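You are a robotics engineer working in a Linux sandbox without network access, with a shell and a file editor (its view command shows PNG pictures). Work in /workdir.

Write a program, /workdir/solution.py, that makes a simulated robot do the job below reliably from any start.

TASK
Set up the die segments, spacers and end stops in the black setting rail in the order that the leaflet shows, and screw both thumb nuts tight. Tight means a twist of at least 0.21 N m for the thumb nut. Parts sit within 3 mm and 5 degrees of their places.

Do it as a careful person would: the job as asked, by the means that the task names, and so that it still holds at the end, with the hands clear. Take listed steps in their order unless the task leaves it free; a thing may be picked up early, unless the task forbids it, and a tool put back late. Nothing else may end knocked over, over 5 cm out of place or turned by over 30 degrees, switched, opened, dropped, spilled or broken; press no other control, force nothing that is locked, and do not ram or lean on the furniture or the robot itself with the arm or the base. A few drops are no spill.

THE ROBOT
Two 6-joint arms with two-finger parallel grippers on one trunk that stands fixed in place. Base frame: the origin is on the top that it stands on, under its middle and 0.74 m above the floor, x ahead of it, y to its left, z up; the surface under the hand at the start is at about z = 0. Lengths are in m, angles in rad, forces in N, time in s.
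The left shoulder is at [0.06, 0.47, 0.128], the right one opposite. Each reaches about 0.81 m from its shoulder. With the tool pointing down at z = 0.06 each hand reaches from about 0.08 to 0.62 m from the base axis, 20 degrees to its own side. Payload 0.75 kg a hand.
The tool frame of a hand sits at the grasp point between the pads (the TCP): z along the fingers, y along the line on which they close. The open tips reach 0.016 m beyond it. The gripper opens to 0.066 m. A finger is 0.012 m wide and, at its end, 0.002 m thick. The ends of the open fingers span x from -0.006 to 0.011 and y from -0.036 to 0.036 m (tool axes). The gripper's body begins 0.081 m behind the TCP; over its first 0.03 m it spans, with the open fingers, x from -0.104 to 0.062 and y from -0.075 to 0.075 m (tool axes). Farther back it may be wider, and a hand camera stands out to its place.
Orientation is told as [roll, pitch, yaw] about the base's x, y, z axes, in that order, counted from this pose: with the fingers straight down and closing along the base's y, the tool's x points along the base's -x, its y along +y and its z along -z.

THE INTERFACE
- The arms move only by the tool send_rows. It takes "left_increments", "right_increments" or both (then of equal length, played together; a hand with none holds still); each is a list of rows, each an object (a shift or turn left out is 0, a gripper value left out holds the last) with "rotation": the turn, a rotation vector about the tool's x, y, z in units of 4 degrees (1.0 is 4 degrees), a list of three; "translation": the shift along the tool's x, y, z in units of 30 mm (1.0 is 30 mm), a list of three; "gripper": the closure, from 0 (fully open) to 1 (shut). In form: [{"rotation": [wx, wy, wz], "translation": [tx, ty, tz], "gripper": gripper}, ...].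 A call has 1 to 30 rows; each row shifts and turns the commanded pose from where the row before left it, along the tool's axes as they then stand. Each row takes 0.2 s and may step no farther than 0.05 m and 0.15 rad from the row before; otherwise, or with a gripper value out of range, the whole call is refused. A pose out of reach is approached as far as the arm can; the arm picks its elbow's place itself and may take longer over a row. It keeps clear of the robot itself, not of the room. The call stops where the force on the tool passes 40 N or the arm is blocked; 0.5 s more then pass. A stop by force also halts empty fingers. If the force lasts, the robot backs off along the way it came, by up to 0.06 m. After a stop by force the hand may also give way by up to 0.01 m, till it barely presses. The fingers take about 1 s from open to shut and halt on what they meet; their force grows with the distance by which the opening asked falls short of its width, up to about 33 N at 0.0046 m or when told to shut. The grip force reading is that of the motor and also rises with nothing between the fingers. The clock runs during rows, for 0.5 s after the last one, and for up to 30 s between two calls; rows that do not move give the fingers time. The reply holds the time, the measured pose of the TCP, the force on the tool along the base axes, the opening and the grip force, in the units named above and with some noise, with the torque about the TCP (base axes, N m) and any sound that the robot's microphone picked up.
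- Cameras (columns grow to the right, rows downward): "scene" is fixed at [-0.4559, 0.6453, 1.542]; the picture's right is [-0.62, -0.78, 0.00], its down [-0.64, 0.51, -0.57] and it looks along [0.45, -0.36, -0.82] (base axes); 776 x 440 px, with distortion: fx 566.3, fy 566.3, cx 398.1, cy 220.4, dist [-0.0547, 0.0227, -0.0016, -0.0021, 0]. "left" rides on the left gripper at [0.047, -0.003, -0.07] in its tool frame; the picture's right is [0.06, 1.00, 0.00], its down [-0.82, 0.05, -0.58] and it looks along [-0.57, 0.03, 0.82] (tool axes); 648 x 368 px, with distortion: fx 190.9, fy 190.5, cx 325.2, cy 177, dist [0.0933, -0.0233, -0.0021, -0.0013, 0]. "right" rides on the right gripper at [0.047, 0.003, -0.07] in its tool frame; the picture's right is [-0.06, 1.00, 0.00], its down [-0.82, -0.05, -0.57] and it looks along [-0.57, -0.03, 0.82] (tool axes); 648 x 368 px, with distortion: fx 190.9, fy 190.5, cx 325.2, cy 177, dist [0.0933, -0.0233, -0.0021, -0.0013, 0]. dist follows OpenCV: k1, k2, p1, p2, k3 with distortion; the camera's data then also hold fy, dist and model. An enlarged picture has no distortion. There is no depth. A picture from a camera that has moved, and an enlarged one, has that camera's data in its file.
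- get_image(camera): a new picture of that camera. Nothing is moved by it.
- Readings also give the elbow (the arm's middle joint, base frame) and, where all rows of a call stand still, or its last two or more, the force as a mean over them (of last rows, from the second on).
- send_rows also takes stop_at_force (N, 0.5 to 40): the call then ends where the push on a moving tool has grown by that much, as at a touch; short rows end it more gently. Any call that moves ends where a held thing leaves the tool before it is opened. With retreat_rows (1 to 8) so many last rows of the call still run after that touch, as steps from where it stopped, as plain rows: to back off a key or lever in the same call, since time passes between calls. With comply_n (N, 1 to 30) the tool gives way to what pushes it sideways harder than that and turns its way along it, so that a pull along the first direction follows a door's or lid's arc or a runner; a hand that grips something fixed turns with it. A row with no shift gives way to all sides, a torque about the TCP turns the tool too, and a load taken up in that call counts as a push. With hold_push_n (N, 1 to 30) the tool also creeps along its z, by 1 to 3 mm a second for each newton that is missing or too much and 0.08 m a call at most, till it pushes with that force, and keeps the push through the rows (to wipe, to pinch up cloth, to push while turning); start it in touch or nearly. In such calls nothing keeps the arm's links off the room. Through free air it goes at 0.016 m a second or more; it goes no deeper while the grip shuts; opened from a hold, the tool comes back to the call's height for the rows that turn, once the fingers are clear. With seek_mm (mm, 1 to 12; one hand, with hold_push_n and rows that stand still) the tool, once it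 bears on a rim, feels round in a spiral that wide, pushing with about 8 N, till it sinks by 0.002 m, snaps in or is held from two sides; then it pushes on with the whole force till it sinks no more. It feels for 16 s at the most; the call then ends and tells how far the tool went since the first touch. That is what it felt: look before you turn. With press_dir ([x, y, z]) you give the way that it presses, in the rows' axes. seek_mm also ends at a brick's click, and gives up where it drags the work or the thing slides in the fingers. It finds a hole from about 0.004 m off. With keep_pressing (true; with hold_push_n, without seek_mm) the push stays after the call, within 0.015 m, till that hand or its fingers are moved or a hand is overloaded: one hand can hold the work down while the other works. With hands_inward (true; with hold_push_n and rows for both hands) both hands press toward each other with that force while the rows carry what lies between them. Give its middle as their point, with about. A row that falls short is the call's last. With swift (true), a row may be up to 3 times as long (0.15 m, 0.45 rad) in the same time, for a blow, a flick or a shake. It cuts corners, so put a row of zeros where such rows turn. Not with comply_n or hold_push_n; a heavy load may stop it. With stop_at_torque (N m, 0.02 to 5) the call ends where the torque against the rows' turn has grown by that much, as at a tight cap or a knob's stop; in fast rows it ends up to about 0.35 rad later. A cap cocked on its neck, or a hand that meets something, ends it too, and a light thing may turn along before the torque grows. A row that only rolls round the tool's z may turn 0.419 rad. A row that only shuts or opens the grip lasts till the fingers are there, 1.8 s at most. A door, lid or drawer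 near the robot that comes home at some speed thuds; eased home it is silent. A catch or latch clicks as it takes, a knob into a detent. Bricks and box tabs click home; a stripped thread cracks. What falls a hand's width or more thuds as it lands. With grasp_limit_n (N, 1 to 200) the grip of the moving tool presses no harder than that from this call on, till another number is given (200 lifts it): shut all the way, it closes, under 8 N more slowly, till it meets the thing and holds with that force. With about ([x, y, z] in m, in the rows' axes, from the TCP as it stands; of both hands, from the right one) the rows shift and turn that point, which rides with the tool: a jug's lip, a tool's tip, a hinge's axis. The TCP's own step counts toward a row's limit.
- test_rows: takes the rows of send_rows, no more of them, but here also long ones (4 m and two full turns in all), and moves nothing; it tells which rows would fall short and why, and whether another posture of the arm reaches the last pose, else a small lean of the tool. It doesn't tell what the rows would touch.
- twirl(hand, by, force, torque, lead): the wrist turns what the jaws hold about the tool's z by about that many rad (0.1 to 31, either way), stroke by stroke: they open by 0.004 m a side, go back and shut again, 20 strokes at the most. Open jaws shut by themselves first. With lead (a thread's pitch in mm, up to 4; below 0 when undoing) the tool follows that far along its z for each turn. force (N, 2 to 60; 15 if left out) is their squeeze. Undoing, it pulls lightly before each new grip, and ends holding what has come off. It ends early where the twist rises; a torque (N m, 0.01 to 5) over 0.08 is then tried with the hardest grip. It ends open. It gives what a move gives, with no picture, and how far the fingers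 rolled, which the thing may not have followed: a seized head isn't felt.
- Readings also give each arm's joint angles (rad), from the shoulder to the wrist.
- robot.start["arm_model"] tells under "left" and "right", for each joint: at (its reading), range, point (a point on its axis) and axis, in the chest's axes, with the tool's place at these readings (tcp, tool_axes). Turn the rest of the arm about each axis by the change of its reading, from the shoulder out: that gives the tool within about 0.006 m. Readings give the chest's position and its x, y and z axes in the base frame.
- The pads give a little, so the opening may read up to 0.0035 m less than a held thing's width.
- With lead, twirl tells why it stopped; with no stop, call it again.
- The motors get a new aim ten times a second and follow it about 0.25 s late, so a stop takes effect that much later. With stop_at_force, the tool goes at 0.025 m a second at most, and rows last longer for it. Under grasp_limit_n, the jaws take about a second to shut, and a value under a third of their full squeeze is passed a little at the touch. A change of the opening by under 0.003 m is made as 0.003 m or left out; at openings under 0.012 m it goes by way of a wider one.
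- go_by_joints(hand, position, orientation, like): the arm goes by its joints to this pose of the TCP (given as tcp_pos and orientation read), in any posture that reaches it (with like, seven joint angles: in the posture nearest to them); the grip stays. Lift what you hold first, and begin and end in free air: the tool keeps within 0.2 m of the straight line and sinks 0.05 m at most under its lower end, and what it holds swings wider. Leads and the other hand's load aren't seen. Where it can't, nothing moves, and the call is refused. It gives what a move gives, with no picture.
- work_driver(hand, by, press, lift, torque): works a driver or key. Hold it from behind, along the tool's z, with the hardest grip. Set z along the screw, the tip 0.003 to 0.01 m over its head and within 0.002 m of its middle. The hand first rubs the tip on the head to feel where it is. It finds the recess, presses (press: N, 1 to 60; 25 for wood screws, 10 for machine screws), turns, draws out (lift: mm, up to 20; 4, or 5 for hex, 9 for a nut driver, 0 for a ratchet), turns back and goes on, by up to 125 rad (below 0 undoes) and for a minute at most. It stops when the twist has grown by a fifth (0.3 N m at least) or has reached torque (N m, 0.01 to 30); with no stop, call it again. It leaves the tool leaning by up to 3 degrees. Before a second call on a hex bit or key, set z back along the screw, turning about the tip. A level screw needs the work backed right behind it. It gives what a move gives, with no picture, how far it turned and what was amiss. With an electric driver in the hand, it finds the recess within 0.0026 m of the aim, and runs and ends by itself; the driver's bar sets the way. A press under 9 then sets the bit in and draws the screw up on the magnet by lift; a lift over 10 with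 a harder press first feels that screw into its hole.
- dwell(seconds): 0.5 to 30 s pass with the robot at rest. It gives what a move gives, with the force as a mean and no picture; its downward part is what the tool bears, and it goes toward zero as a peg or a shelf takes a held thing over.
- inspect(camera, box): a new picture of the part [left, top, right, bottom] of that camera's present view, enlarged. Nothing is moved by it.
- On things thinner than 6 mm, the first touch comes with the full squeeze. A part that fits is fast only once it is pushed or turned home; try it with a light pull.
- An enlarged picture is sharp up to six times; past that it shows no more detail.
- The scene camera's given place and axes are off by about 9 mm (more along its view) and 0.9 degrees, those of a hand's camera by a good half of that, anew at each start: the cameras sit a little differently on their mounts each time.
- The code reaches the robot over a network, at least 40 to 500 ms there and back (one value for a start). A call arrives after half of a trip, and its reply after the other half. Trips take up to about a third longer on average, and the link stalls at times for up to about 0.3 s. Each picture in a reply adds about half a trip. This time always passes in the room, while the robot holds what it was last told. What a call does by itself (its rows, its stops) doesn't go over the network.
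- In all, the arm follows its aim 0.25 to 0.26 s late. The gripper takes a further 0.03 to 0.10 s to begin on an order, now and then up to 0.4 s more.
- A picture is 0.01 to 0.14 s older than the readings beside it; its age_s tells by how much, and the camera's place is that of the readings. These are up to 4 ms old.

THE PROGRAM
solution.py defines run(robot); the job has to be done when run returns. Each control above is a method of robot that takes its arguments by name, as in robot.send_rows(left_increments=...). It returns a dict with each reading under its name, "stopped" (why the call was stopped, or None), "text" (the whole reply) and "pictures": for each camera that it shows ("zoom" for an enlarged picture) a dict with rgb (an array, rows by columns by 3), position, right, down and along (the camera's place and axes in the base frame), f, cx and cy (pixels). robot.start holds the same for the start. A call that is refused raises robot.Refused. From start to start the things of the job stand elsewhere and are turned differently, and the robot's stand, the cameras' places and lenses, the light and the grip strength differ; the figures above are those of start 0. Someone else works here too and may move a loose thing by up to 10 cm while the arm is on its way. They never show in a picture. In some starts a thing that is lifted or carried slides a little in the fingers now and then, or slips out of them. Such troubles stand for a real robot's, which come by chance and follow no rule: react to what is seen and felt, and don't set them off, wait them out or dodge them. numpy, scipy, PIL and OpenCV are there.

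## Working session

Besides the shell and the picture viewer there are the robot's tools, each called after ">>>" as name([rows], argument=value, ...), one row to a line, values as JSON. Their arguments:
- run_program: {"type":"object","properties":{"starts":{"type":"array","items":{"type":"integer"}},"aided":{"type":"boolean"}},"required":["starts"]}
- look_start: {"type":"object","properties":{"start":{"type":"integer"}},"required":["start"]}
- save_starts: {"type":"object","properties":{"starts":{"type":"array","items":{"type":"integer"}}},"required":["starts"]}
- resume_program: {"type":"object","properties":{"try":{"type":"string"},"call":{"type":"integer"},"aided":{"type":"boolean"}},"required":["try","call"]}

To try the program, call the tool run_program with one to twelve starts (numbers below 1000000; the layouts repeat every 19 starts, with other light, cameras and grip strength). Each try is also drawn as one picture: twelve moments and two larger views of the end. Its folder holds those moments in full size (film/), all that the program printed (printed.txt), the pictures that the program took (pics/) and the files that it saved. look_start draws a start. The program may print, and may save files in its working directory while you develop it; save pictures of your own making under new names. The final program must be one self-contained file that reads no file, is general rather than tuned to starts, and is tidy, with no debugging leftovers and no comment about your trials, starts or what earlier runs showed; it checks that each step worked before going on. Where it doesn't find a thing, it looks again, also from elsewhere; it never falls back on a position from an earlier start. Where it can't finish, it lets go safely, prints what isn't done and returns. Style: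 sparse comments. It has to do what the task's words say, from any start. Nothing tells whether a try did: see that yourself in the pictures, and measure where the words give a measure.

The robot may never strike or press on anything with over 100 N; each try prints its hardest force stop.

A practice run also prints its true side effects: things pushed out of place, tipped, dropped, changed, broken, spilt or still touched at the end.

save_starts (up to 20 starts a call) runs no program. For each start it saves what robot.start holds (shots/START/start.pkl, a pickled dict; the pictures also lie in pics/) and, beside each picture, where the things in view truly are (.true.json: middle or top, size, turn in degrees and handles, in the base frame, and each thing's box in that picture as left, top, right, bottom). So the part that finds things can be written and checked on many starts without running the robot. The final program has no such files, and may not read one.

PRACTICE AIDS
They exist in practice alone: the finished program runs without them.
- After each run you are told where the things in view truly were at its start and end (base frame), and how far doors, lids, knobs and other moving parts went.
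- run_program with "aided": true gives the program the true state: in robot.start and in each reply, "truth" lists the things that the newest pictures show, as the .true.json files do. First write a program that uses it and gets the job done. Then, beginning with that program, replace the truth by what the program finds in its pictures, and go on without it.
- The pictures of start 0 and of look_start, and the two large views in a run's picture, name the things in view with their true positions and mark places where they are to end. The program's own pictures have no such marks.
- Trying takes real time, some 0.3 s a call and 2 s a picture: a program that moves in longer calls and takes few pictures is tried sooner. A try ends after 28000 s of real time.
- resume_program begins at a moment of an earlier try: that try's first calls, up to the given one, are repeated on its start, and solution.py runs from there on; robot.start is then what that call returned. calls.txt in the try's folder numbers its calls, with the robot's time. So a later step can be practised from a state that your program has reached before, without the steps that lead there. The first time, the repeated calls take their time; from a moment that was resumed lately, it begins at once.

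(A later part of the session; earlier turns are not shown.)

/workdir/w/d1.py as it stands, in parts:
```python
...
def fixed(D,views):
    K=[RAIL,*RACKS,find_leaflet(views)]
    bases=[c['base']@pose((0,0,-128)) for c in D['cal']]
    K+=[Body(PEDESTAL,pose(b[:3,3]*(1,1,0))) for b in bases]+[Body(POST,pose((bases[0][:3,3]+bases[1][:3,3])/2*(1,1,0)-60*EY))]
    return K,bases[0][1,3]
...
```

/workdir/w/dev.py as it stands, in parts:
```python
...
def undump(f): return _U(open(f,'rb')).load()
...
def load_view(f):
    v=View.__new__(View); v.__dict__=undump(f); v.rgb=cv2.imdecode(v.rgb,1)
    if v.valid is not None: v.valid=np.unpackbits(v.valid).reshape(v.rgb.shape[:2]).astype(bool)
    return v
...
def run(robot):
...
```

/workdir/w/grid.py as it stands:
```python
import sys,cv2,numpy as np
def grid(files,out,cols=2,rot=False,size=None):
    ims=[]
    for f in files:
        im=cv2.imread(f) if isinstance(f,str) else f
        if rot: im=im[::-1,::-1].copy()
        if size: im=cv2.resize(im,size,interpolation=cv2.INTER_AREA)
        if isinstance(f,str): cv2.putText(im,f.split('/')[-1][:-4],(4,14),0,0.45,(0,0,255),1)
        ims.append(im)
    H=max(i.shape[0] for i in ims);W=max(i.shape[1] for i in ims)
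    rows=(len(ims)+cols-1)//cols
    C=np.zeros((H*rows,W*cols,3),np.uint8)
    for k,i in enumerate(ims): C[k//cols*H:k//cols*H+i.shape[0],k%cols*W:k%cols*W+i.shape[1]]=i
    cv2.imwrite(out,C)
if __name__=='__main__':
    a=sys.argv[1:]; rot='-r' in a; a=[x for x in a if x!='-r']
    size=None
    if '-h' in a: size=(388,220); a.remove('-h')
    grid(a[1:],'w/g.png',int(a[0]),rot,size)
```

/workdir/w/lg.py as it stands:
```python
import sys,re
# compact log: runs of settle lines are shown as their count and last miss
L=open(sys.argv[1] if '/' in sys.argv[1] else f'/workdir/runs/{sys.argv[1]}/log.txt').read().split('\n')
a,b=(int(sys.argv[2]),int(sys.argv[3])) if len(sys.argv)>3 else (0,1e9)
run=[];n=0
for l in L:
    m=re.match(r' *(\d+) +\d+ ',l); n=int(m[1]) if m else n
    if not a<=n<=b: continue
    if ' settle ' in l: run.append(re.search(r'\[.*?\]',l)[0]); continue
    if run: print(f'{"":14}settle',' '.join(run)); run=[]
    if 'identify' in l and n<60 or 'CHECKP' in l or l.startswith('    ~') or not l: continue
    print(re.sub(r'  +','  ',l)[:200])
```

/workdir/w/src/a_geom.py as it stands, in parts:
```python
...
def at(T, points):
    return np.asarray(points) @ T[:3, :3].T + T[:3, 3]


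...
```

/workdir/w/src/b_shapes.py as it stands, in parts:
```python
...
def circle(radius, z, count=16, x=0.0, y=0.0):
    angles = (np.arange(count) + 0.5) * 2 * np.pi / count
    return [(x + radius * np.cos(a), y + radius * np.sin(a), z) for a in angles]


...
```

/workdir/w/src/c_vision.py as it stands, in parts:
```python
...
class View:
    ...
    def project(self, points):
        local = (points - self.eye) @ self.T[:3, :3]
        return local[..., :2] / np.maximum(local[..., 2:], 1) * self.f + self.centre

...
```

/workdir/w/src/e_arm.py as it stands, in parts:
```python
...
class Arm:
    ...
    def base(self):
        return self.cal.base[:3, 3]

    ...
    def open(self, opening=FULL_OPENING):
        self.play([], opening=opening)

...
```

```bash
cd /workdir && python3 w/lg.py 011_start1 164 260 | cut -c1-200 | head -70; for s in 0 2 4; do echo == $s; python3 w/lg.py 011_start$s | grep -E "TROUBLE|SOUND|STOP|twist|PLACED|END|Trace|vanished" | cut -c1-150; done
```

```text
 164  293  refit thumb nut n 236 sup 0.93 moved [0.7 0. 0.2] [-0.4 0. 0.5] at [-159.1 0. 83.5]
 164  293 FILL yellow 40 mm die segment [-121.4 0. 13.] from [-428.2 -99.1 30.9] up [-0. -0. 1.]
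 164  293  picking left cost 0.36 0.76 grip z [0. 0. -1.] y [0. 1. 0.]
 168  298  refit yellow 40 n 366 sup 0.94 moved [0.3 -0.2 0.1] [0.1 0.2 -0.3] at [-427.9 -99.3 30.9]
              settle [-1.2 0.1 -4.7] [-1.2 0. 0.3] [-0.8 0.9 0.6] [0.5 1.5 0.6] [0.7 -0. 0.5]
 174  305  gripped 15.60 16.00
 175  308  STOP send_rows stopped in row 7 (left hand): the held thing left the tool; the commanded pose is now the measured one time: 308.0 | left_tcp_pos: [0.2164, 0.4032, 0.156] | left_orientation:
 175  308 TROUBLE the left arm: stopped in row 7 (left hand): the held thing left the tool; the commanded pose is now the measured one
 186  326  identify yellow 25 [-481.8 -129.2 11.8] up [-0.8 0.6 -0.1] sup 0.56 paint 0.85 merit 14481 rival 0.06 upright
 186  326  identify yellow 25 [-526.5 -44.7 30.6] up [0. -0. 1.] sup 0.72 paint 0.95 merit 5082 rival 0.00 upright
 186  326  identify yellow 40 [-487. -135.1 11.6] up [-0.8 0.6 -0.1] sup 0.60 paint 0.82 merit -81432 rival 1.00 upright
 186  326  identify spacer [-432.6 -6.4 23.9] up [0. 0. -1.] sup 0.22 paint 0.00 merit -1014 rival 1.10 upright
 186  326  stock 17 missing ['yellow 40 mm die segment'] strangers [(array([-507.8, -134.5, 23.5]), 88.0), (array([-549. , -22.9, 12.8]), 36.0), (array([-430. , -0.5, 27.8]), 34.0)]
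 196  351  identify yellow 25 [-481.8 -129.3 11.8] up [-0.8 0.6 -0.1] sup 0.50 paint 0.89 merit 12327 rival 0.07 upright
 196  351  identify spacer [-487.1 -161.4 44.] up [0. 0. 1.] sup 0.08 paint 0.40 merit -1817 rival 1.40 upright
 196  351  identify yellow 25 [-526.3 -44.8 30.6] up [0. -0. 1.] sup 0.75 paint 0.77 merit 13744 rival 0.50 upright
 196  351  identify thumb nut [-502.5 -127.4 8.] up [-0. -0. 1.] sup 0.19 paint 0.72 merit 1015 rival -75.16 upright
 196  351  identify yellow 15 [-562.9 -179.7 3.4] up [-0.7 -0.7 -0.] sup 0.31 paint 0.30 merit -98883 rival 1.01 upright
 196  351  stock 17 missing ['yellow 40 mm die segment'] strangers [(array([-508.6, -139.8, 22.9]), 195.5), (array([-562.4, -175.7, 14.8]), 42.86137368102971)]
 196  351  identify yellow 40 [-486.3 -135. 12.] up [-0.8 0.6 -0.1] sup 0.71 paint 0.84 merit -76368 rival -0.00 leaning
 205  382  identify yellow 25 [-481.8 -129.3 11.9] up [-0.8 0.6 -0.1] sup 0.51 paint 0.88 merit 12569 rival 0.06 upright
 205  382  identify yellow 25 [-526.2 -44.7 30.4] up [0. 0. 1.] sup 0.78 paint 0.85 merit 14546 rival 0.47 upright
 205  382  identify thumb nut [-504.3 -126.1 9.2] up [-0. -0. 1.] sup 0.18 paint 0.69 merit 647 rival -128.14 upright
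 205  382  identify spacer [-411.8 32.7 23.4] up [-0. 0. 1.] sup 0.25 paint 0.06 merit -100592 rival 1.01 upright
 205  382  stock 17 missing ['yellow 40 mm die segment'] strangers [(array([-509.7, -136.2, 18.5]), 194.5), (array([-432.2, 30.8, 27.9]), 33.31758088769013)]
 215  413  identify yellow 25 [-481.8 -129.3 11.9] up [-0.8 0.6 -0.1] sup 0.50 paint 0.89 merit 12386 rival 0.05 upright
 215  413  identify yellow 25 [-526.1 -44.6 30.4] up [0. -0. 1.] sup 0.79 paint 0.85 merit 14702 rival 0.46 upright
 215  413  identify thumb nut [-501.5 -128.5 9.5] up [-0. 0. 1.] sup 0.18 paint 0.66 merit 622 rival -133.54 upright
 215  413  identify blue 25 m [-414.2 20.5 42.] up [1. 0.2 0.] sup 0.12 paint -0.04 merit -5965 rival 17.12 upright
 215  413  identify spacer [-392.2 -42.2 18.] up [1. 0. 0.] sup 0.30 paint 0.12 merit -100039 rival 1.01 upright
 215  413  identify spacer [-284. 4.5 19.4] up [0. 0. 1.] sup 0.16 paint -0.12 merit -820 rival 1.13 upright
 215  413  stock 17 missing ['yellow 40 mm die segment'] strangers [(array([-509.5, -134.9, 17.2]), 204.5), (array([-425.2, 12.2, 27.5]), 53.3301494542943), (array([-405.3, -41.6, 30.3]), 30.992203533
 215  413  identify none [-425.2 12.2 27.5] leaning
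 225  440  identify yellow 25 [-481.8 -129.3 11.9] up [-0.8 0.6 -0.1] sup 0.51 paint 0.90 merit 12599 rival 0.06 upright
 225  440  identify yellow 25 [-526.1 -44.7 30.5] up [0. 0. 1.] sup 0.79 paint 0.89 merit 17071 rival 0.51 upright
 225  440  identify thumb nut [-501.6 -128.3 9.7] up [-0. -0. 1.] sup 0.20 paint 0.64 merit 691 rival -121.15 upright
 225  440  identify none [-161. 152.5 49.7] upright
 225  440  identify spacer [-406.4 43.2 19.5] up [-0. 0. 1.] sup 0.23 paint 0.14 merit -100407 rival 1.00 upright
 225  440  stock 17 missing ['yellow 40 mm die segment'] strangers [(array([-509.6, -134.7, 17.6]), 253.13323355493912), (array([-161. , 152.5, 49.7]), 58.04007696422607), (array([-426.4, 42.1, 28.5])
 225  440  identify none [-426.4 42.1 28.5] leaning
 234  464  identify yellow 25 [-481.8 -129.3 11.9] up [-0.8 0.6 -0.1] sup 0.51 paint 0.90 merit 12599 rival 0.06 upright
 234  464  identify yellow 25 [-526.1 -44.7 30.5] up [0. 0. 1.] sup 0.79 paint 0.89 merit 17071 rival 0.51 upright
 234  464  identify thumb nut [-501.6 -128.3 9.7] up [-0. -0. 1.] sup 0.20 paint 0.64 merit 691 rival -121.15 upright
 234  464  identify end stop [-168.2 174.9 49.3] up [-0. -0. 1.] sup 0.19 paint -0.15 merit -101354 rival 1.01 upright
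 234  464  identify spacer [-406.4 43.2 19.5] up [-0. 0. 1.] sup 0.23 paint 0.14 merit -100407 rival 1.00 upright
 234  464  stock 17 missing ['yellow 40 mm die segment'] strangers [(array([-509.6, -134.7, 17.6]), 253.13323355493912), (array([-158.1, 155.6, 50.1]), 76.36630273796271), (array([-426.4, 42.1, 28.5])
 234  464  identify none [-158.1 155.6 50.1] leaning
== 0
  90  209  PLACED end stop [0.9 0.1 -0.3]
 128  250  PLACED thumb nut [-0.1 -0.2 -0.1]
 179  353  STOP send_rows stopped in row 5 (left hand): the torque grew by the amount asked; the commanded pose is now the measured one time: 353.1 | 
 181  355  twist -2.10 0.37 0.04 27.00 [-1.7 1.4 -2.7]
 182  356  twist -2.06 0.46 0.04 27.00 [-1.9 0.8 -1.4]
 223  408  PLACED yellow 40 mm die segment [-0.4 0.6 1.1]
 260  456  PLACED yellow 15 mm die segment [0.4 -0.2 -0.4]
 291  493  PLACED yellow 25 mm die segment [1.5 -0.6 -0.8]
 323  533  PLACED spacer [2.1 -0.4 0.]
 339  560  STOP send_rows stopped in row 7 (right hand): the held thing left the tool; the commanded pose is now the measured one time: 559.8 | left_t
 339  560 TROUBLE the right arm: stopped in row 7 (right hand): the held thing left the tool; the commanded pose is now the measured one
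 378  618  PLACED blue 25 mm die segment [0.2 -0.2 -0.1]
 412  666  PLACED blue 40 mm die segment [0.3 -0.6 -0.1]
 446  708  PLACED blue 15 mm die segment [1. -0.4 0.4]
 475  748  PLACED spacer [-0.3 0.1 -0.1]
 500  786  PLACED green 15 mm die segment [-0.3 -0.3 -0.3]
 531  827  PLACED green 25 mm die segment [-1.2 0.1 0.2]
 543  847  STOP send_rows stopped in row 4 (right hand): the held thing left the tool; the commanded pose is now the measured one time: 847.0 | left_t
 543  847  SOUND heard: thud
 543  847 TROUBLE the right arm: stopped in row 4 (right hand): the held thing left the tool; the commanded pose is now the measured one
 600  936  PLACED green 40 mm die segment [-1. 1. 0.3]
 631  980  PLACED end stop [-1.4 -0.9 1.]
 661  1016  PLACED thumb nut [0.2 -0.6 0.3]
 708  1112  STOP send_rows stopped in row 7 (right hand): the torque grew by the amount asked; the commanded pose is now the measured one time: 1112.2
 710  1114  twist -1.79 0.36 0.04 27.00 [0. -0.7 0.7]
 711  1115  twist -1.75 0.48 0.04 27.00 [2.6 3.3 2.]
 717  1125 END []
== 2
  79  142  PLACED end stop [0.6 -0.1 -0.3]
 105  175  PLACED thumb nut [0.1 -0.3 -0.2]
 154  274  STOP send_rows stopped in row 12 (left hand): the torque grew by the amount asked; the commanded pose is now the measured one time: 273.8 |
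 156  276  twist -0.75 0.08 0.01 0.00 [-2.1 4.4 6.6]
 157  276  twist -0.71 0.05 0.01 0.00 [-2. 5.9 8.2]
 158  277  twist -0.67 0.10 0.01 0.00 [-1.8 5.7 6.2]
 159  278  twist -0.63 0.08 0.01 0.00 [-3.1 7.4 4.7]
 160  279  twist -0.60 0.09 0.02 0.00 [-1.8 5.8 7.4]
 161  280  twist -0.55 0.05 0.01 0.00 [-2.2 6.6 7.8]
 162  281  twist -0.52 0.04 0.02 0.00 [-3.3 5.7 7.5]
 163  282  twist -0.47 0.05 0.01 0.00 [-1.9 4.5 6.5]
 164  283  twist -0.43 0.10 0.01 0.00 [-2.1 5.8 6.8]
 165  284  twist -0.40 0.09 0.02 0.00 [-4.6 7. 5.9]
 166  284  twist -0.35 0.15 0.01 0.00 [-2.9 6.9 8.4]
 167  285  twist -0.32 0.11 0.02 0.00 [-4.2 8.2 6.9]
 168  286  twist -0.28 0.12 0.02 0.00 [-3.5 7.4 6.8]
 169  287  twist -0.24 0.13 0.02 0.00 [-2.9 7.9 7.3]
 170  288  twist -0.20 0.10 0.02 0.00 [-6.8 11.2 5.5]
 171  289  twist -0.16 0.12 0.02 0.00 [-7.1 10.8 4.6]
 172  290  twist -0.11 0.10 0.01 0.00 [-6.7 10.3 7.4]
 173  290  twist -0.07 0.12 0.01 0.00 [-6.4 10.4 5.2]
 174  291  twist -0.03 0.12 0.01 0.00 [-7.6 11.8 5.]
 175  292  twist 0.01 0.13 0.01 0.00 [-6. 10.8 4.9]
 176  293  twist 0.04 0.11 0.02 0.00 [-6.5 12.5 5.]
 177  294  twist 0.08 0.10 0.02 0.00 [-4.2 8.1 6.6]
 178  295  twist 0.13 0.04 0.01 0.00 [-3.3 5.3 8.4]
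 179  296  twist 0.17 0.06 0.01 0.00 [-4.2 7.6 5.9]
 180  296  twist 0.21 0.05 0.01 0.00 [-1.6 4.2 8.1]
 181  297  twist 0.24 0.13 0.02 0.00 [-6. 9.9 5.4]
 182  298  twist 0.28 0.04 0.02 0.00 [-5.2 7.8 5.6]
 183  299  twist 0.32 0.08 0.02 0.00 [-5.2 9.8 5.8]
 184  300  twist 0.37 0.05 0.01 0.00 [-3.9 8.7 4.1]
 185  301  twist 0.41 0.06 0.01 0.00 [-2.2 6.9 3.7]
 186  302  twist 0.45 0.02 0.01 0.00 [-1.9 5.5 6.3]
 187  303  twist 0.48 0.06 0.02 0.00 [-3.3 7. 4.6]
 188  304  twist 0.53 0.05 0.01 0.00 [-1.7 4.6 6.]
 189  304  twist 0.57 0.00 0.01 0.00 [-6.7 12. -0.7]
 190  305  twist 0.61 -0.03 0.01 0.00 [-4.3 5.5 -1.3]
 191  306  twist 0.65 0.02 0.01 0.00 [-3.4 4.5 -1.]
 192  307  twist 0.69 0.00 0.01 0.00 [-4.7 6.5 -1.4]
 193  308  twist 0.73 -0.00 0.01 0.00 [-3.8 5. -1.2]
 194  309  twist 0.77 -0.03 0.00 0.00 [-0.6 2.3 0.3]
 195  310  twist 0.81 0.04 0.01 0.00 [-1.9 2.2 0.1]
 196  310  twist 0.85 0.03 0.01 0.00 [-2. 2.3 1.1]
 197  311  twist 0.89 0.05 0.01 0.00 [-1.7 1.9 0.4]
 198  312  twist 0.93 0.01 0.01 0.00 [-1.2 3.2 0.2]
 199  313  twist 0.97 0.02 0.00 0.00 [-2.3 0.8 0.3]
 200  314  twist 1.01 0.00 0.00 0.00 [1.5 -2.8 1.5]
 201  315  twist 1.05 0.03 0.01 0.00 [1.6 -1.6 3.5]
 202  316  twist 1.09 0.11 0.01 0.00 [-0.7 0.7 6.2]
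 203  316  twist 1.12 0.07 0.01 0.00 [-1.8 1.1 6.4]
 204  317  twist 1.17 0.05 0.01 0.00 [-3.1 3.7 3.8]
 205  318  twist 1.21 0.07 0.01 0.00 [-4.3 3.3 3.7]
 206  319  twist 1.24 0.10 0.01 0.00 [-1.2 1. 6.4]
 207  320  twist 1.29 0.09 0.01 0.00 [-2.2 3.7 5.7]
 208  321  twist 1.32 0.19 0.02 0.00 [-5.3 5.5 7.3]
 209  322  twist 1.36 0.21 0.02 0.00 [-4.4 3.8 9.3]
 210  323  twist 1.40 0.18 0.02 0.00 [-6.5 7.2 6.7]
 211  324  twist 1.44 0.16 0.02 0.00 [-6. 7.3 6.1]
 212  324  twist 1.47 0.20 0.02 0.00 [-7.2 9. 4.9]
 213  325  twist 1.52 0.16 0.02 0.00 [-8.8 9.9 5.8]
 214  326  twist 1.55 0.24 0.02 0.00 [-6.3 7.8 8.3]
 215  327  twist 1.59 0.21 0.02 0.00 [-6.6 6.2 9.6]
 216  328  twist 1.64 0.21 0.02 0.00 [-7. 6.8 10.]
 217  329  twist 1.68 0.19 0.02 0.00 [-8.8 9.9 8.4]
 218  330  twist 1.72 0.16 0.02 0.00 [-8.7 10.1 7.6]
 219  330  twist 1.76 0.17 0.02 0.00 [-10.9 12.6 5.]
 220  331  twist 1.80 0.21 0.02 0.00 [-10.5 12.4 6.9]
 221  332  twist 1.84 0.19 0.02 0.00 [-11.4 13.3 7.9]
 222  333  twist 1.88 0.23 0.02 0.00 [-6.3 5.5 11.6]
 223  334  twist 1.91 0.27 0.03 0.00 [-11. 13.1 11.1]
 224  335  twist 1.95 0.18 0.03 0.00 [-9.1 9.9 10.9]
 225  336  twist 2.00 0.07 0.01 0.00 [-6.6 5.3 7.9]
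 226  336  twist 2.05 -0.02 0.01 0.00 [-5.2 2.8 1.7]
 227  337  twist 2.09 -0.00 0.01 0.00 [-5.7 2. 4.]
 228  338  twist 2.12 0.09 0.01 0.00 [-6.6 3.9 2.7]
 229  339  twist 2.16 0.07 0.01 0.00 [-7.8 5.1 1.4]
 230  340  twist 2.20 0.09 0.01 0.00 [-6.2 5.3 1.]
 231  341  twist 2.25 0.09 0.00 0.00 [-6.1 2.6 4.1]
 232  342  twist 2.28 0.09 0.01 0.00 [-6.7 4.4 1.9]
 233  342  twist 2.32 0.05 0.01 0.00 [-5.9 2.3 3.2]
 234  343  twist 2.37 0.06 0.00 0.00 [-5.6 2.5 2.8]
 235  344  twist 2.40 0.10 0.01 0.00 [-5.5 2.7 2.8]
 236  345  twist 2.44 0.04 0.01 0.00 [-6. 2.8 2.8]
 237  346  twist 2.48 0.07 0.01 0.00 [-5.5 1.6 2.2]
 238  347  twist 2.52 0.05 0.01 0.00 [-5.5 1.6 2.5]
 239  348  twist 2.56 0.07 0.01 0.00 [-5.5 2.5 1.9]
 240  348  twist 2.60 0.04 0.01 0.00 [-5.6 3.8 1.5]
 241  350  twist 2.65 0.00 0.00 0.00 [-4.5 0.5 1.1]
 242  350  twist 2.69 0.04 0.01 0.00 [-5.7 1.9 2.1]
 243  351  twist 2.73 0.03 0.01 0.00 [-7.4 7.7 -2.3]
 244  352  twist 2.77 0.03 0.00 0.00 [-7.7 6.5 -1.5]
 245  353  twist 2.81 0.00 0.00 0.00 [-5.5 4.1 -0.8]
 246  354  twist 2.84 0.04 0.01 0.00 [-7.2 7.2 -1.6]
 247  355  twist 2.90 0.03 -0.00 0.00 [-4.7 3.6 -0.4]
 248  355  twist 2.93 0.01 0.00 0.00 [-3.7 3.2 1.2]
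 253  365  STOP send_rows stopped in row 4 (left hand): the force on the tool passed its limit at 40 N (the readings are from after the stop); the com
 253  365 TROUBLE the left arm: stopped in row 4 (left hand): the force on the tool passed its limit at 40 N (the readings are from after the stop); t
 270  393  STOP send_rows stopped in row 3 (left hand): the torque grew by the amount asked; the commanded pose is now the measured one time: 392.8 | 
 272  395  twist -2.49 0.47 0.05 28.00 [0.2 -1.8 1.]
 313  452  PLACED yellow 40 mm die segment [-0.3 -0.4 0.3]
 347  494  PLACED yellow 15 mm die segment [-0.6 -0.9 -0.4]
 379  532  PLACED yellow 25 mm die segment [0.3 -0.3 -0.5]
 412  570  PLACED spacer [0.5 0.2 -0.7]
 442  611  PLACED blue 25 mm die segment [1.9 -0.3 -0.3]
 478  656  PLACED blue 40 mm die segment [-0.2 -1.2 -0.3]
 518  703  PLACED blue 15 mm die segment [2. 0.2 0.]
 534  726 TROUBLE the fingers did not get round the blue 15 mm die segment
 575  780  PLACED spacer [0.3 0.1 0.4]
 609  818  PLACED green 15 mm die segment [-0.1 0.3 -0.3]
 638  854  PLACED green 25 mm die segment [-0.1 -0.1 -0.3]
 671  894  PLACED green 40 mm die segment [-0.7 -1.2 -0.3]
 700  930  PLACED end stop [0.8 -0.5 0.2]
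 748  991  PLACED thumb nut [0.3 0.1 -0.1]
 793  1082  STOP send_rows stopped in row 4 (right hand): the torque grew by the amount asked; the commanded pose is now the measured one time: 1082.0
 795  1084  twist -2.15 0.31 0.04 27.80 [0.5 -1.9 -2.3]
 796  1085  twist -2.11 0.34 0.05 27.80 [-0.1 -2.9 -3.2]
 797  1086  twist -2.07 0.43 0.05 27.80 [-0.1 -1.8 -3.9]
 803  1096 END []
== 4
 106  277  PLACED end stop [0.8 0.4 -0.]
 146  315 TROUBLE the thumb nut does not go in
 201  388  PLACED thumb nut [-0.5 -0.4 -0.1]
 251  486  STOP send_rows stopped in row 9 (left hand): the torque grew by the amount asked; the commanded pose is now the measured one time: 486.4 | 
 252  488  STOP send_rows stopped in row 2 (left hand): the held thing left the tool; the commanded pose is now the measured one time: 487.5 | left_tc
 252  488 TROUBLE the left arm: stopped in row 2 (left hand): the held thing left the tool; the commanded pose is now the measured one
 271  521  STOP send_rows stopped in row 3 (left hand): the torque grew by the amount asked; the commanded pose is now the measured one time: 521.1 | 
 273  523  twist -2.63 0.37 0.04 27.00 [-2.9 2.4 -0.5]
 274  524  twist -2.59 0.48 0.05 27.00 [1. -1.8 -0.1]
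 326  578  PLACED yellow 40 mm die segment [-0.1 -0.2 -0.2]
 367  620  PLACED yellow 15 mm die segment [-0.4 -0.1 0.1]
 403  662  PLACED yellow 25 mm die segment [-0.1 0.2 -0.2]
 443  704  PLACED spacer [0.4 0.2 -0.6]
 471  734  PLACED blue 25 mm die segment [-0.3 0.6 -0.4]
 504  775  PLACED blue 40 mm die segment [1.9 0.4 -0.2]
 532  812  PLACED blue 40 mm die segment [0.7 0.1 -0.4]
 571  862  PLACED blue 15 mm die segment [1.4 -1.6 0.1]
 622  935  PLACED spacer [-0.5 -0.3 0.3]
 652  976  PLACED green 15 mm die segment [-0.4 -0. -0.5]
 680  1011  PLACED green 25 mm die segment [0. 0.6 -0.1]
 706  1045  PLACED green 40 mm die segment [-0.1 1.6 0.2]
 731  1074  PLACED end stop [-0.9 0.1 0.7]
 754  1102  PLACED thumb nut [0.1 -0.3 -0.2]
 798  1189  STOP send_rows stopped in row 29 (right hand): the torque grew by the amount asked; the commanded pose is now the measured one time: 1189.
 803  1198  STOP send_rows stopped in row 5 (right hand): the torque grew by the amount asked; the commanded pose is now the measured one time: 1197.9
 805  1200  twist -2.18 0.34 0.03 27.00 [0. -0.6 0.8]
 806  1201  twist -2.15 0.50 0.05 27.00 [0.8 0.8 1.9]
 812  1211 END []
```

```bash
cd /workdir && python3 w/lg.py 011_start2 105 156 | cut -c1-170; sed -n '148,158p;248,272p' runs/011_start2/calls.log | cut -c1-220; echo; sed -n '246,256p' runs/011_start4/calls.log | cut -c1-220
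```

```text
 105  175  refit thumb nut n 216 sup 0.91 moved [0.1 -0.3 -0.2] [0.3 0. 0.5] at [-159.7 -0.3 90.8]
 105  175  PLACED thumb nut [0.1 -0.3 -0.2]
 105  175 FILL thumb nut [-159.8 0. 74.] from [-159.7 -0.3 90.8] up [0. -0. 1.]
              settle [-0. -1.3 -28.5] [-0.4 -1.3 0.3]
 109  184  nut thumb nut n 205 sup 0.87 moved [0.1 0.8 0.] [-0. 0. -0.] at [-159.5 0.5 90.9]
 111  189  stroke 7.87 False 2.69 0.06 29.30
              settle [0.7 -0. 4.1] [0.9 0.2 1.2]
 115  195  nut thumb nut n 202 sup 0.89 moved [0.4 0.7 -0.8] [0.2 -0.1 -0.] at [-159.4 0.7 90.]
 117  200  stroke 7.04 False 2.68 0.03 29.50
              settle [-0.6 -0.8 -4.5] [-0.1 -0.9 -1.7] [-0.3 0.4 1.1]
 122  207  nut thumb nut n 202 sup 0.90 moved [0.5 0.5 -1.] [0.2 0.1 -0.] at [-159.3 0.5 89.]
 124  212  stroke 6.02 False 2.69 0.03 27.50
              settle [0.7 2.3 4.2] [0.4 0.2 -1.4]
 128  218  nut thumb nut n 202 sup 0.87 moved [0.2 0.3 -1.4] [0.2 0.1 0.] at [-159.6 0.3 87.7]
 130  223  stroke 4.66 False 2.68 0.02 27.50
              settle [-0.3 -2.1 -8.1] [-0.1 1.3 -0.7]
 134  229  nut thumb nut n 202 sup 0.89 moved [0.2 0.6 -0.9] [0. 0.1 -0.] at [-159.6 0.6 86.8]
 136  235  stroke 3.80 False 2.68 0.04 27.50
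              settle [0.5 2.3 3.2] [-1.3 0.4 -1.1]
 140  240  nut thumb nut n 202 sup 0.90 moved [0.5 0.6 -1.] [0.2 -0. 0.] at [-159.3 0.6 85.8]
 142  246  stroke 2.76 False 2.69 0.04 27.50
              settle [-0.6 -2.4 -6.5] [-0. -0.3 0.7]
 146  252  nut thumb nut n 205 sup 0.90 moved [0.4 0.6 -1.4] [0.1 0.1 0.] at [-159.4 0.6 84.4]
 148  261  stroke 1.41 False 2.68 0.19 27.50
              settle [0.3 2.1 3.7] [-0.5 -0. 0.6]
 152  266  nut thumb nut n 203 sup 0.93 moved [0.3 0.6 -0.9] [0.2 0.1 -0.] at [-159.5 0.6 83.5]
 154  274  STOP send_rows stopped in row 12 (left hand): the torque grew by the amount asked; the commanded pose is now the measured one time: 273.8 | left_tcp_pos: [0.34
 154  274  stroke 0.49 True -0.78 0.03 3.20
 156  276  twist -0.75 0.08 0.01 0.00 [-2.1 4.4 6.6]
148 260.6 left send_rows [-156.82, 4.42, 94.74] q [-0.8896, 0.3948, 1.4857, 0.0943, 1.2518, 2.6816] c [-0.8907, 0.3915, 1.4963, 0.0897, 1.2576, 2.6959] w 27.5 11.9 F [5.6, -4.7, 2.6]
149 261.6 left send_rows [-157.55, 3.06, 94.43] q [-0.8908, 0.3942, 1.4876, 0.0944, 1.2564, 2.6897] c [-0.8907, 0.3915, 1.4963, 0.0897, 1.2576, 2.6959] w 44.5 0.1 F [0.6, -0.9, 1.8]
150 265.1 left send_rows [-155.86, -1.43, 93.84] q [-0.8919, 0.3957, 1.4873, 0.093, 1.2627, -2.6826] c [-0.8907, 0.3915, 1.4963, 0.0897, 1.2576, -2.6937] w 44.5 0.0 F [-0.1, 1.0, 0.6]
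151 266.0 left send_rows [-155.04, 0.75, 96.95] q [-0.8895, 0.3895, 1.4864, 0.0927, 1.2551, -2.7035] c [-0.8833, 0.3586, 1.4782, 0.0893, 1.2538, -2.7045] w 44.5 0.0 F [0.6, -0.2, -2.6]
152 266.0 left inspect [-155.04, 0.75, 96.95] q [-0.8895, 0.3895, 1.4864, 0.0927, 1.2551, -2.7035] c [-0.8833, 0.3586, 1.4782, 0.0893, 1.2538, -2.7045] w 44.5 None F [0.6, -0.2, -2.6]
153 268.1 left send_rows [-153.33, 1.85, 99.58] q [-0.8874, 0.3883, 1.4793, 0.0861, 1.2555, -2.7046] c [-0.8833, 0.3586, 1.4782, 0.0893, 1.2538, -2.7045] w 28.0 12.8 F [-2.1, 1.2, -4.7]
154 273.8 left send_rows [-159.93, -22.36, 100.64] q [-0.9085, 0.3784, 1.4929, 0.0638, 1.305, -0.7819] c [-0.8833, 0.3586, 1.4782, 0.0893, 1.2538, 2.6955] w 3.2 3.9 F [-2.4, 3.9, 5.5]
155 274.8 left send_rows [-161.54, -22.51, 100.69] q [-0.906, 0.3791, 1.4918, 0.0629, 1.3132, -0.7848] c [-0.9085, 0.3784, 1.4929, 0.0638, 1.305, -0.7819] w 0.0 25.6 F [-3.9, 6.6, 0.8]
156 275.6 left send_rows [-161.78, -22.48, 100.7] q [-0.9056, 0.379, 1.4921, 0.0623, 1.3132, -0.7501] c [-0.9085, 0.3784, 1.4929, 0.0638, 1.305, -0.7419] w 0.0 25.7 F [-2.1, 4.4, 6.6]
157 276.5 left send_rows [-162.07, -22.45, 100.67] q [-0.9064, 0.3789, 1.4923, 0.0643, 1.3134, -0.7093] c [-0.9085, 0.3784, 1.4929, 0.0638, 1.305, -0.7019] w 0.0 25.4 F [-2.0, 5.9, 8.2]
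158 277.4 left send_rows [-162.31, -22.31, 100.69] q [-0.9056, 0.3794, 1.4914, 0.0634, 1.3146, -0.6721] c [-0.9085, 0.3784, 1.4929, 0.0638, 1.305, -0.6619] w 0.0 26.0 F [-1.8, 5.7, 6.2]
248 355.4 left send_rows [-152.9, -17.74, 102.8] q [-0.9144, 0.3737, 1.4914, 0.0557, 1.304, 2.9298] c [-0.9085, 0.3784, 1.4929, 0.0638, 1.305, 2.9381] w 0.0 25.9 F [-3.7, 3.2, 1.2]
249 356.9 left send_rows [-140.12, -32.85, 103.89] q [-0.9468, 0.3724, 1.4909, 0.0282, 1.3003, 2.9338] c [-0.9085, 0.3784, 1.4929, 0.0638, 1.305, 2.9381] w 42.3 0.1 F [-12.7, -5.4, 3.5]
250 360.6 left send_rows [-134.74, -19.82, 106.21] q [-0.9304, 0.3781, 1.4744, 0.0409, 1.2588, -2.6306] c [-0.9085, 0.3784, 1.4929, 0.0638, 1.305, -2.6958] w 45.5 4.8 F [12.4, -25.2, -6.6]
251 362.1 left send_rows [-134.25, -17.03, 105.73] q [-0.9288, 0.3788, 1.4749, 0.0459, 1.248, -2.685] c [-0.8844, 0.3982, 1.4966, 0.094, 1.2582, -2.7037] w 42.5 0.1 F [-6.0, -14.6, 13.0]
252 363.6 left send_rows [-134.62, -15.79, 105.65] q [-0.9282, 0.3772, 1.4778, 0.0505, 1.2418, -2.6931] c [-0.8498, 0.4085, 1.5058, 0.1291, 1.2616, -2.7167] w 41.3 0.1 F [-10.1, -26.6, 19.3]
253 365.1 left send_rows [-133.8, -16.67, 105.01] q [-0.9343, 0.379, 1.4769, 0.0593, 1.242, -2.6907] c [-0.8295, 0.4153, 1.5098, 0.1495, 1.2757, -2.7202] w 44.0 0.1 F [-0.8, -0.1, -0.4]
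254 366.6 left send_rows [-135.65, -18.11, 127.09] q [-0.9358, 0.3531, 1.441, 0.0621, 1.3046, -2.6932] c [-0.9371, 0.3464, 1.4304, 0.0598, 1.3116, -2.6943] w 41.0 0.1 F [1.7, -2.4, -1.8]
255 368.4 left send_rows [-114.22, -2.22, 183.72] q [-0.9617, 0.4647, 1.0739, 0.1245, 1.5989, -2.4793] c [-0.965, 0.4874, 1.0495, 0.126, 1.6088, -2.4757] w 66.0 0.1 F [-6.2, 11.1, -4.6]
256 368.4 left get_image [-114.22, -2.22, 183.72] q [-0.9617, 0.4647, 1.0739, 0.1245, 1.5989, -2.4793] c [-0.965, 0.4874, 1.0495, 0.126, 1.6088, -2.4757] w 66.0 None F [-6.2, 11.1, -4.6]
257 368.4 left inspect [-114.22, -2.22, 183.72] q [-0.9617, 0.4647, 1.0739, 0.1245, 1.5989, -2.4793] c [-0.965, 0.4874, 1.0495, 0.126, 1.6088, -2.4757] w 66.0 None F [-6.2, 11.1, -4.6]
258 373.2 left send_rows [-213.33, -80.58, 153.74] q [-0.9559, -0.1996, 2.112, 0.0962, 0.7821, -0.7945] c [-0.9534, -0.2084, 2.1162, 0.0884, 0.7793, -0.7828] w 66.0 0.0 F [3.7, -6.1, 1.0]
259 373.2 left get_image [-213.33, -80.58, 153.74] q [-0.9559, -0.1996, 2.112, 0.0962, 0.7821, -0.7945] c [-0.9534, -0.2084, 2.1162, 0.0884, 0.7793, -0.7828] w 66.0 None F [3.7, -6.1, 1.0]
260 373.2 left inspect [-213.33, -80.58, 153.74] q [-0.9559, -0.1996, 2.112, 0.0962, 0.7821, -0.7945] c [-0.9534, -0.2084, 2.1162, 0.0884, 0.7793, -0.7828] w 66.0 None F [3.7, -6.1, 1.0]
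261 377.7 left send_rows [-240.96, 57.17, 156.06] q [-0.493, 0.4181, 1.2991, -0.3262, 1.6118, 1.2672] c [-0.4962, 0.4309, 1.2888, -0.3219, 1.6159, 1.2693] w 66.0 0.0 F [-9.6, 4.7, -2.9]
262 377.7 left get_image [-240.96, 57.17, 156.06] q [-0.493, 0.4181, 1.2991, -0.3262, 1.6118, 1.2672] c [-0.4962, 0.4309, 1.2888, -0.3219, 1.6159, 1.2693] w 66.0 None F [-9.6, 4.7, -2.9]
263 377.7 left inspect [-240.96, 57.17, 156.06] q [-0.493, 0.4181, 1.2991, -0.3262, 1.6118, 1.2672] c [-0.4962, 0.4309, 1.2888, -0.3219, 1.6159, 1.2693] w 66.0 None F [-9.6, 4.7, -2.9]
264 385.7 left send_rows [-156.7, 0.26, 123.8] q [-0.8894, 0.3688, 1.426, 0.0954, 1.3481, -2.6728] c [-0.8966, 0.3583, 1.4219, 0.0985, 1.3479, -2.7043] w 66.0 0.0 F [7.3, -7.2, 1.3]
265 386.7 left send_rows [-155.87, -0.85, 123.75] q [-0.8941, 0.3684, 1.4268, 0.0986, 1.3479, -2.7031] c [-0.8966, 0.3583, 1.4219, 0.0985, 1.3479, -2.7043] w 66.0 0.1 F [1.1, -0.4, -1.9]
266 388.0 left send_rows [-155.97, -0.75, 123.93] q [-0.8942, 0.3679, 1.4269, 0.0995, 1.3478, -2.7034] c [-0.8966, 0.3583, 1.4219, 0.0985, 1.3479, -2.7043] w 44.0 0.0 F [3.1, -1.8, -0.6]
267 389.4 left send_rows [-156.83, 0.23, 95.35] q [-0.8898, 0.3901, 1.491, 0.0977, 1.2568, -2.6952] c [-0.8894, 0.4044, 1.492, 0.0917, 1.2577, -2.6963] w 44.0 0.0 F [1.2, -2.4, 2.8]
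268 389.4 left inspect [-156.83, 0.23, 95.35] q [-0.8898, 0.3901, 1.491, 0.0977, 1.2568, -2.6952] c [-0.8894, 0.4044, 1.492, 0.0917, 1.2577, -2.6963] w 44.0 None F [1.2, -2.4, 2.8]
269 391.6 left send_rows [-157.39, 0.46, 93.4] q [-0.8872, 0.3914, 1.4957, 0.0946, 1.2511, -2.6933] c [-0.8894, 0.4044, 1.492, 0.0917, 1.2577, -2.6963] w 28.0 12.1 F [-0.3, 0.2, 5.7]
270 392.8 left send_rows [-158.62, 0.15, 93.16] q [-0.885, 0.3915, 1.4963, 0.096, 1.2531, -2.487] c [-0.8894, 0.4044, 1.492, 0.0917, 1.2577, 2.7037] w 28.8 10.3 F [-1.7, 2.2, -0.2]
271 393.8 left send_rows [-158.5, 0.09, 93.2] q [-0.8844, 0.3913, 1.4965, 0.0939, 1.2527, -2.4928] c [-0.885, 0.3915, 1.4963, 0.096, 1.2531, -2.487] w 28.0 31.2 F [3.5, -4.1, 6.2]
272 394.7 left send_rows [-158.5, 0.09, 93.2] q [-0.8844, 0.3912, 1.4966, 0.0939, 1.2526, -2.4918] c [-0.885, 0.3915, 1.4963, 0.096, 1.2531, -2.447] w 28.0 30.6 F [0.2, -1.8, 1.0]

246 476.3 left send_rows [-159.95, 3.61, 97.96] q [-0.8239, 0.3648, 1.5053, -0.0603, 1.2548, 2.7003] c [-0.824, 0.3397, 1.5017, -0.0624, 1.2601, 2.6961] w 43.7 0.0 F [3.4, -4.4, -2.2]
247 479.8 left send_rows [-158.46, 1.38, 98.86] q [-0.8231, 0.3631, 1.5049, -0.0611, 1.2603, -2.6889] c [-0.824, 0.3397, 1.5017, -0.0624, 1.2601, -2.7042] w 43.7 0.0 F [2.6, -2.2, -2.5]
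248 480.7 left send_rows [-156.47, 0.51, 96.74] q [-0.8279, 0.3717, 1.4986, -0.0602, 1.2636, -2.7012] c [-0.8315, 0.3841, 1.4836, -0.0598, 1.2666, -2.7039] w 43.7 0.0 F [-6.1, 8.2, -1.3]
249 480.7 left inspect [-156.47, 0.51, 96.74] q [-0.8279, 0.3717, 1.4986, -0.0602, 1.2636, -2.7012] c [-0.8315, 0.3841, 1.4836, -0.0598, 1.2666, -2.7039] w 43.7 None F [-6.1, 8.2, -1.3]
250 482.8 left send_rows [-156.36, 1.51, 96.56] q [-0.8271, 0.3731, 1.4971, -0.0587, 1.2618, -2.7047] c [-0.8315, 0.3841, 1.4836, -0.0598, 1.2666, -2.7039] w 29.2 12.2 F [-3.6, 7.4, 0.3]
251 486.4 left send_rows [-153.38, -20.57, 96.46] q [-0.8537, 0.3768, 1.4926, -0.0802, 1.3083, -1.1683] c [-0.8315, 0.3841, 1.4836, -0.0598, 1.2666, 2.6961] w 13.7 4.6 F [-3.8, 4.4, 1.5]
252 487.5 left send_rows [-151.08, -22.12, 95.8] q [-0.8569, 0.3773, 1.4942, -0.0866, 1.302, -1.1697] c [-0.8537, 0.3768, 1.4926, -0.0802, 1.3083, -1.1683] w 0.0 25.8 F [2.5, -3.8, 2.9]
253 488.9 left send_rows [-151.57, -22.55, 130.82] q [-0.8564, 0.342, 1.4286, -0.0865, 1.3981, -1.1757] c [-0.8553, 0.3184, 1.4153, -0.0858, 1.4032, -1.1717] w 0.0 25.9 F [-1.6, 0.6, -4.9]
254 491.0 left send_rows [-161.9, -48.04, 181.62] q [-0.9103, 0.1825, 1.4893, -0.0378, 1.4155, -0.9334] c [-0.9129, 0.1608, 1.4947, -0.0399, 1.4146, -0.9267] w 65.9 0.0 F [7.2, -8.6, 1.4]
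255 491.0 left get_image [-161.9, -48.04, 181.62] q [-0.9103, 0.1825, 1.4893, -0.0378, 1.4155, -0.9334] c [-0.9129, 0.1608, 1.4947, -0.0399, 1.4146, -0.9267] w 65.9 None F [7.2, -8.6, 1.4]
256 491.0 left inspect [-161.9, -48.04, 181.62] q [-0.9103, 0.1825, 1.4893, -0.0378, 1.4155, -0.9334] c [-0.9129, 0.1608, 1.4947, -0.0399, 1.4146, -0.9267] w 65.9 None F [7.2, -8.6, 1.4]
```

```bash
cd /workdir && cat w/lib.py | head -60; ls runs/011_start1 | grep -E "^v0(17|18|19)" | tr '\n' ' '; ls runs/011_start1/film runs/011_start1/*.png
```

```text
import glob,pickle,sys,time
sys.path.insert(0,'/workdir/w')
from grid import grid
for _f in sorted(glob.glob('/workdir/w/src/*.py')):
    exec(compile(open(_f).read(),_f,'exec'))
np.set_printoptions(suppress=True,linewidth=170,precision=2)
cv2.setNumThreads(1)
def unpack(d,valid):
    v=View.__new__(View)
    v.rgb=cv2.imdecode(d['rgb'],1); v.f=d['f']; v.centre=d['centre']; v.size=d['size']; v.valid=valid if d['wide'] else None
    v.T=d['T']; v.q=d['q']; v.table=d['table']
    S={'upper arm':UPPER_LINK,'forearm':LOWER_LINK,'palm':PALM}
    v.screens=[Body(S[n] if n in S else make_fingers(d.get('opening',66)),T,m) for n,T,m in d['screens']]
    return v
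LEN={'short':15,'middle':25,'long':40,'longest':60}
def shape_of(name):
    w=name.split()
    if w[0] in LEN: return DIES[w[1],LEN[w[0]]]
    return {'spacer':SPACER,'end':STOP,'thumb':NUT}.get(w[0])
def load(s):
    f=sorted(glob.glob(f'/workdir/runs/*_start{s}/survey.pkl'))[-1]
    D=pickle.load(open(f,'rb'))
    D['wide']=[[unpack(d,D['valid']) for d in l] for l in D['wide']]
    D['zoom']=[unpack(d,D['valid']) for d in D['zoom']]
    D['things']=[(shape_of(t['name']),at(D['W'],np.array(t['centre'])*1000),t) for t in D['truth'] if shape_of(t['name'])]
    return D
def draw(v,bodies,col=(0,255,255),im=None,gamma=0.7,others=()):
    if im is None: im=(255*(v.rgb[...,::-1]/255.)**gamma).astype(np.uint8).copy()
    for b in bodies:
        p,uv,n=edge_points(v,b,[o for o in others if o is not b],3)
        for u in uv: im[int(round(u[1])),int(round(u[0]))]=col
    return im
exec(compile(open('/workdir/w/dev.py').read(),'/workdir/w/dev.py','exec'))
v0178.pk v0179.pk v0181.pk v0182.pk v0185.pk v0186.pk v0188.pk v0189.pk v0192.pk v0193.pk v0195.pk v0196.pk v0198.pk v0199.pk runs/011_start1/film.png

runs/011_start1/film:
00_0s.png
01_28s.png
02_70s.png
03_120s.png
04_172s.png
05_215s.png
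06_305s.png
07_398s.png
08_575s.png
09_721s.png
10_956s.png
11_1058s.png
```

```bash
cd /workdir && export OMP_NUM_THREADS=1 OPENBLAS_NUM_THREADS=1 && cat > w/q1.py <<'E'
exec(open('/workdir/w/lib.py').read())
R='runs/011_start1/'
job=undump(sorted(glob.glob(R+'c*.pk'))[5])
print([ (a.base, np.degrees(np.arctan2(a.cal.base[1,0],a.cal.base[0,0]))) for a in job.arms])
ims=[]
for n in (188,189,192,193,195,196):
    v=load_view(R+f'v{n:04}.pk'); im=(255*(v.rgb[...,::-1]/255.)**.6).astype(np.uint8).copy()
    P=job.fixed[-2]
    for c in P.shape.corners[:1]:
        for u in v.project(at(P.T,c)): cv2.circle(im,tuple(int(x) for x in u),3,(0,0,255),-1)
    cv2.imwrite(f'/tmp/a{n}.png',im); ims.append(f'/tmp/a{n}.png')
import subprocess; subprocess.run(['python3','w/grid.py','2']+ims)
E
python3 w/q1.py
```

```text
[(array([-499.4, -258.6,  128.6]), 89.64464242713083), (array([ 437.1, -254.9,  127.1]), 91.64174822016177)]
```

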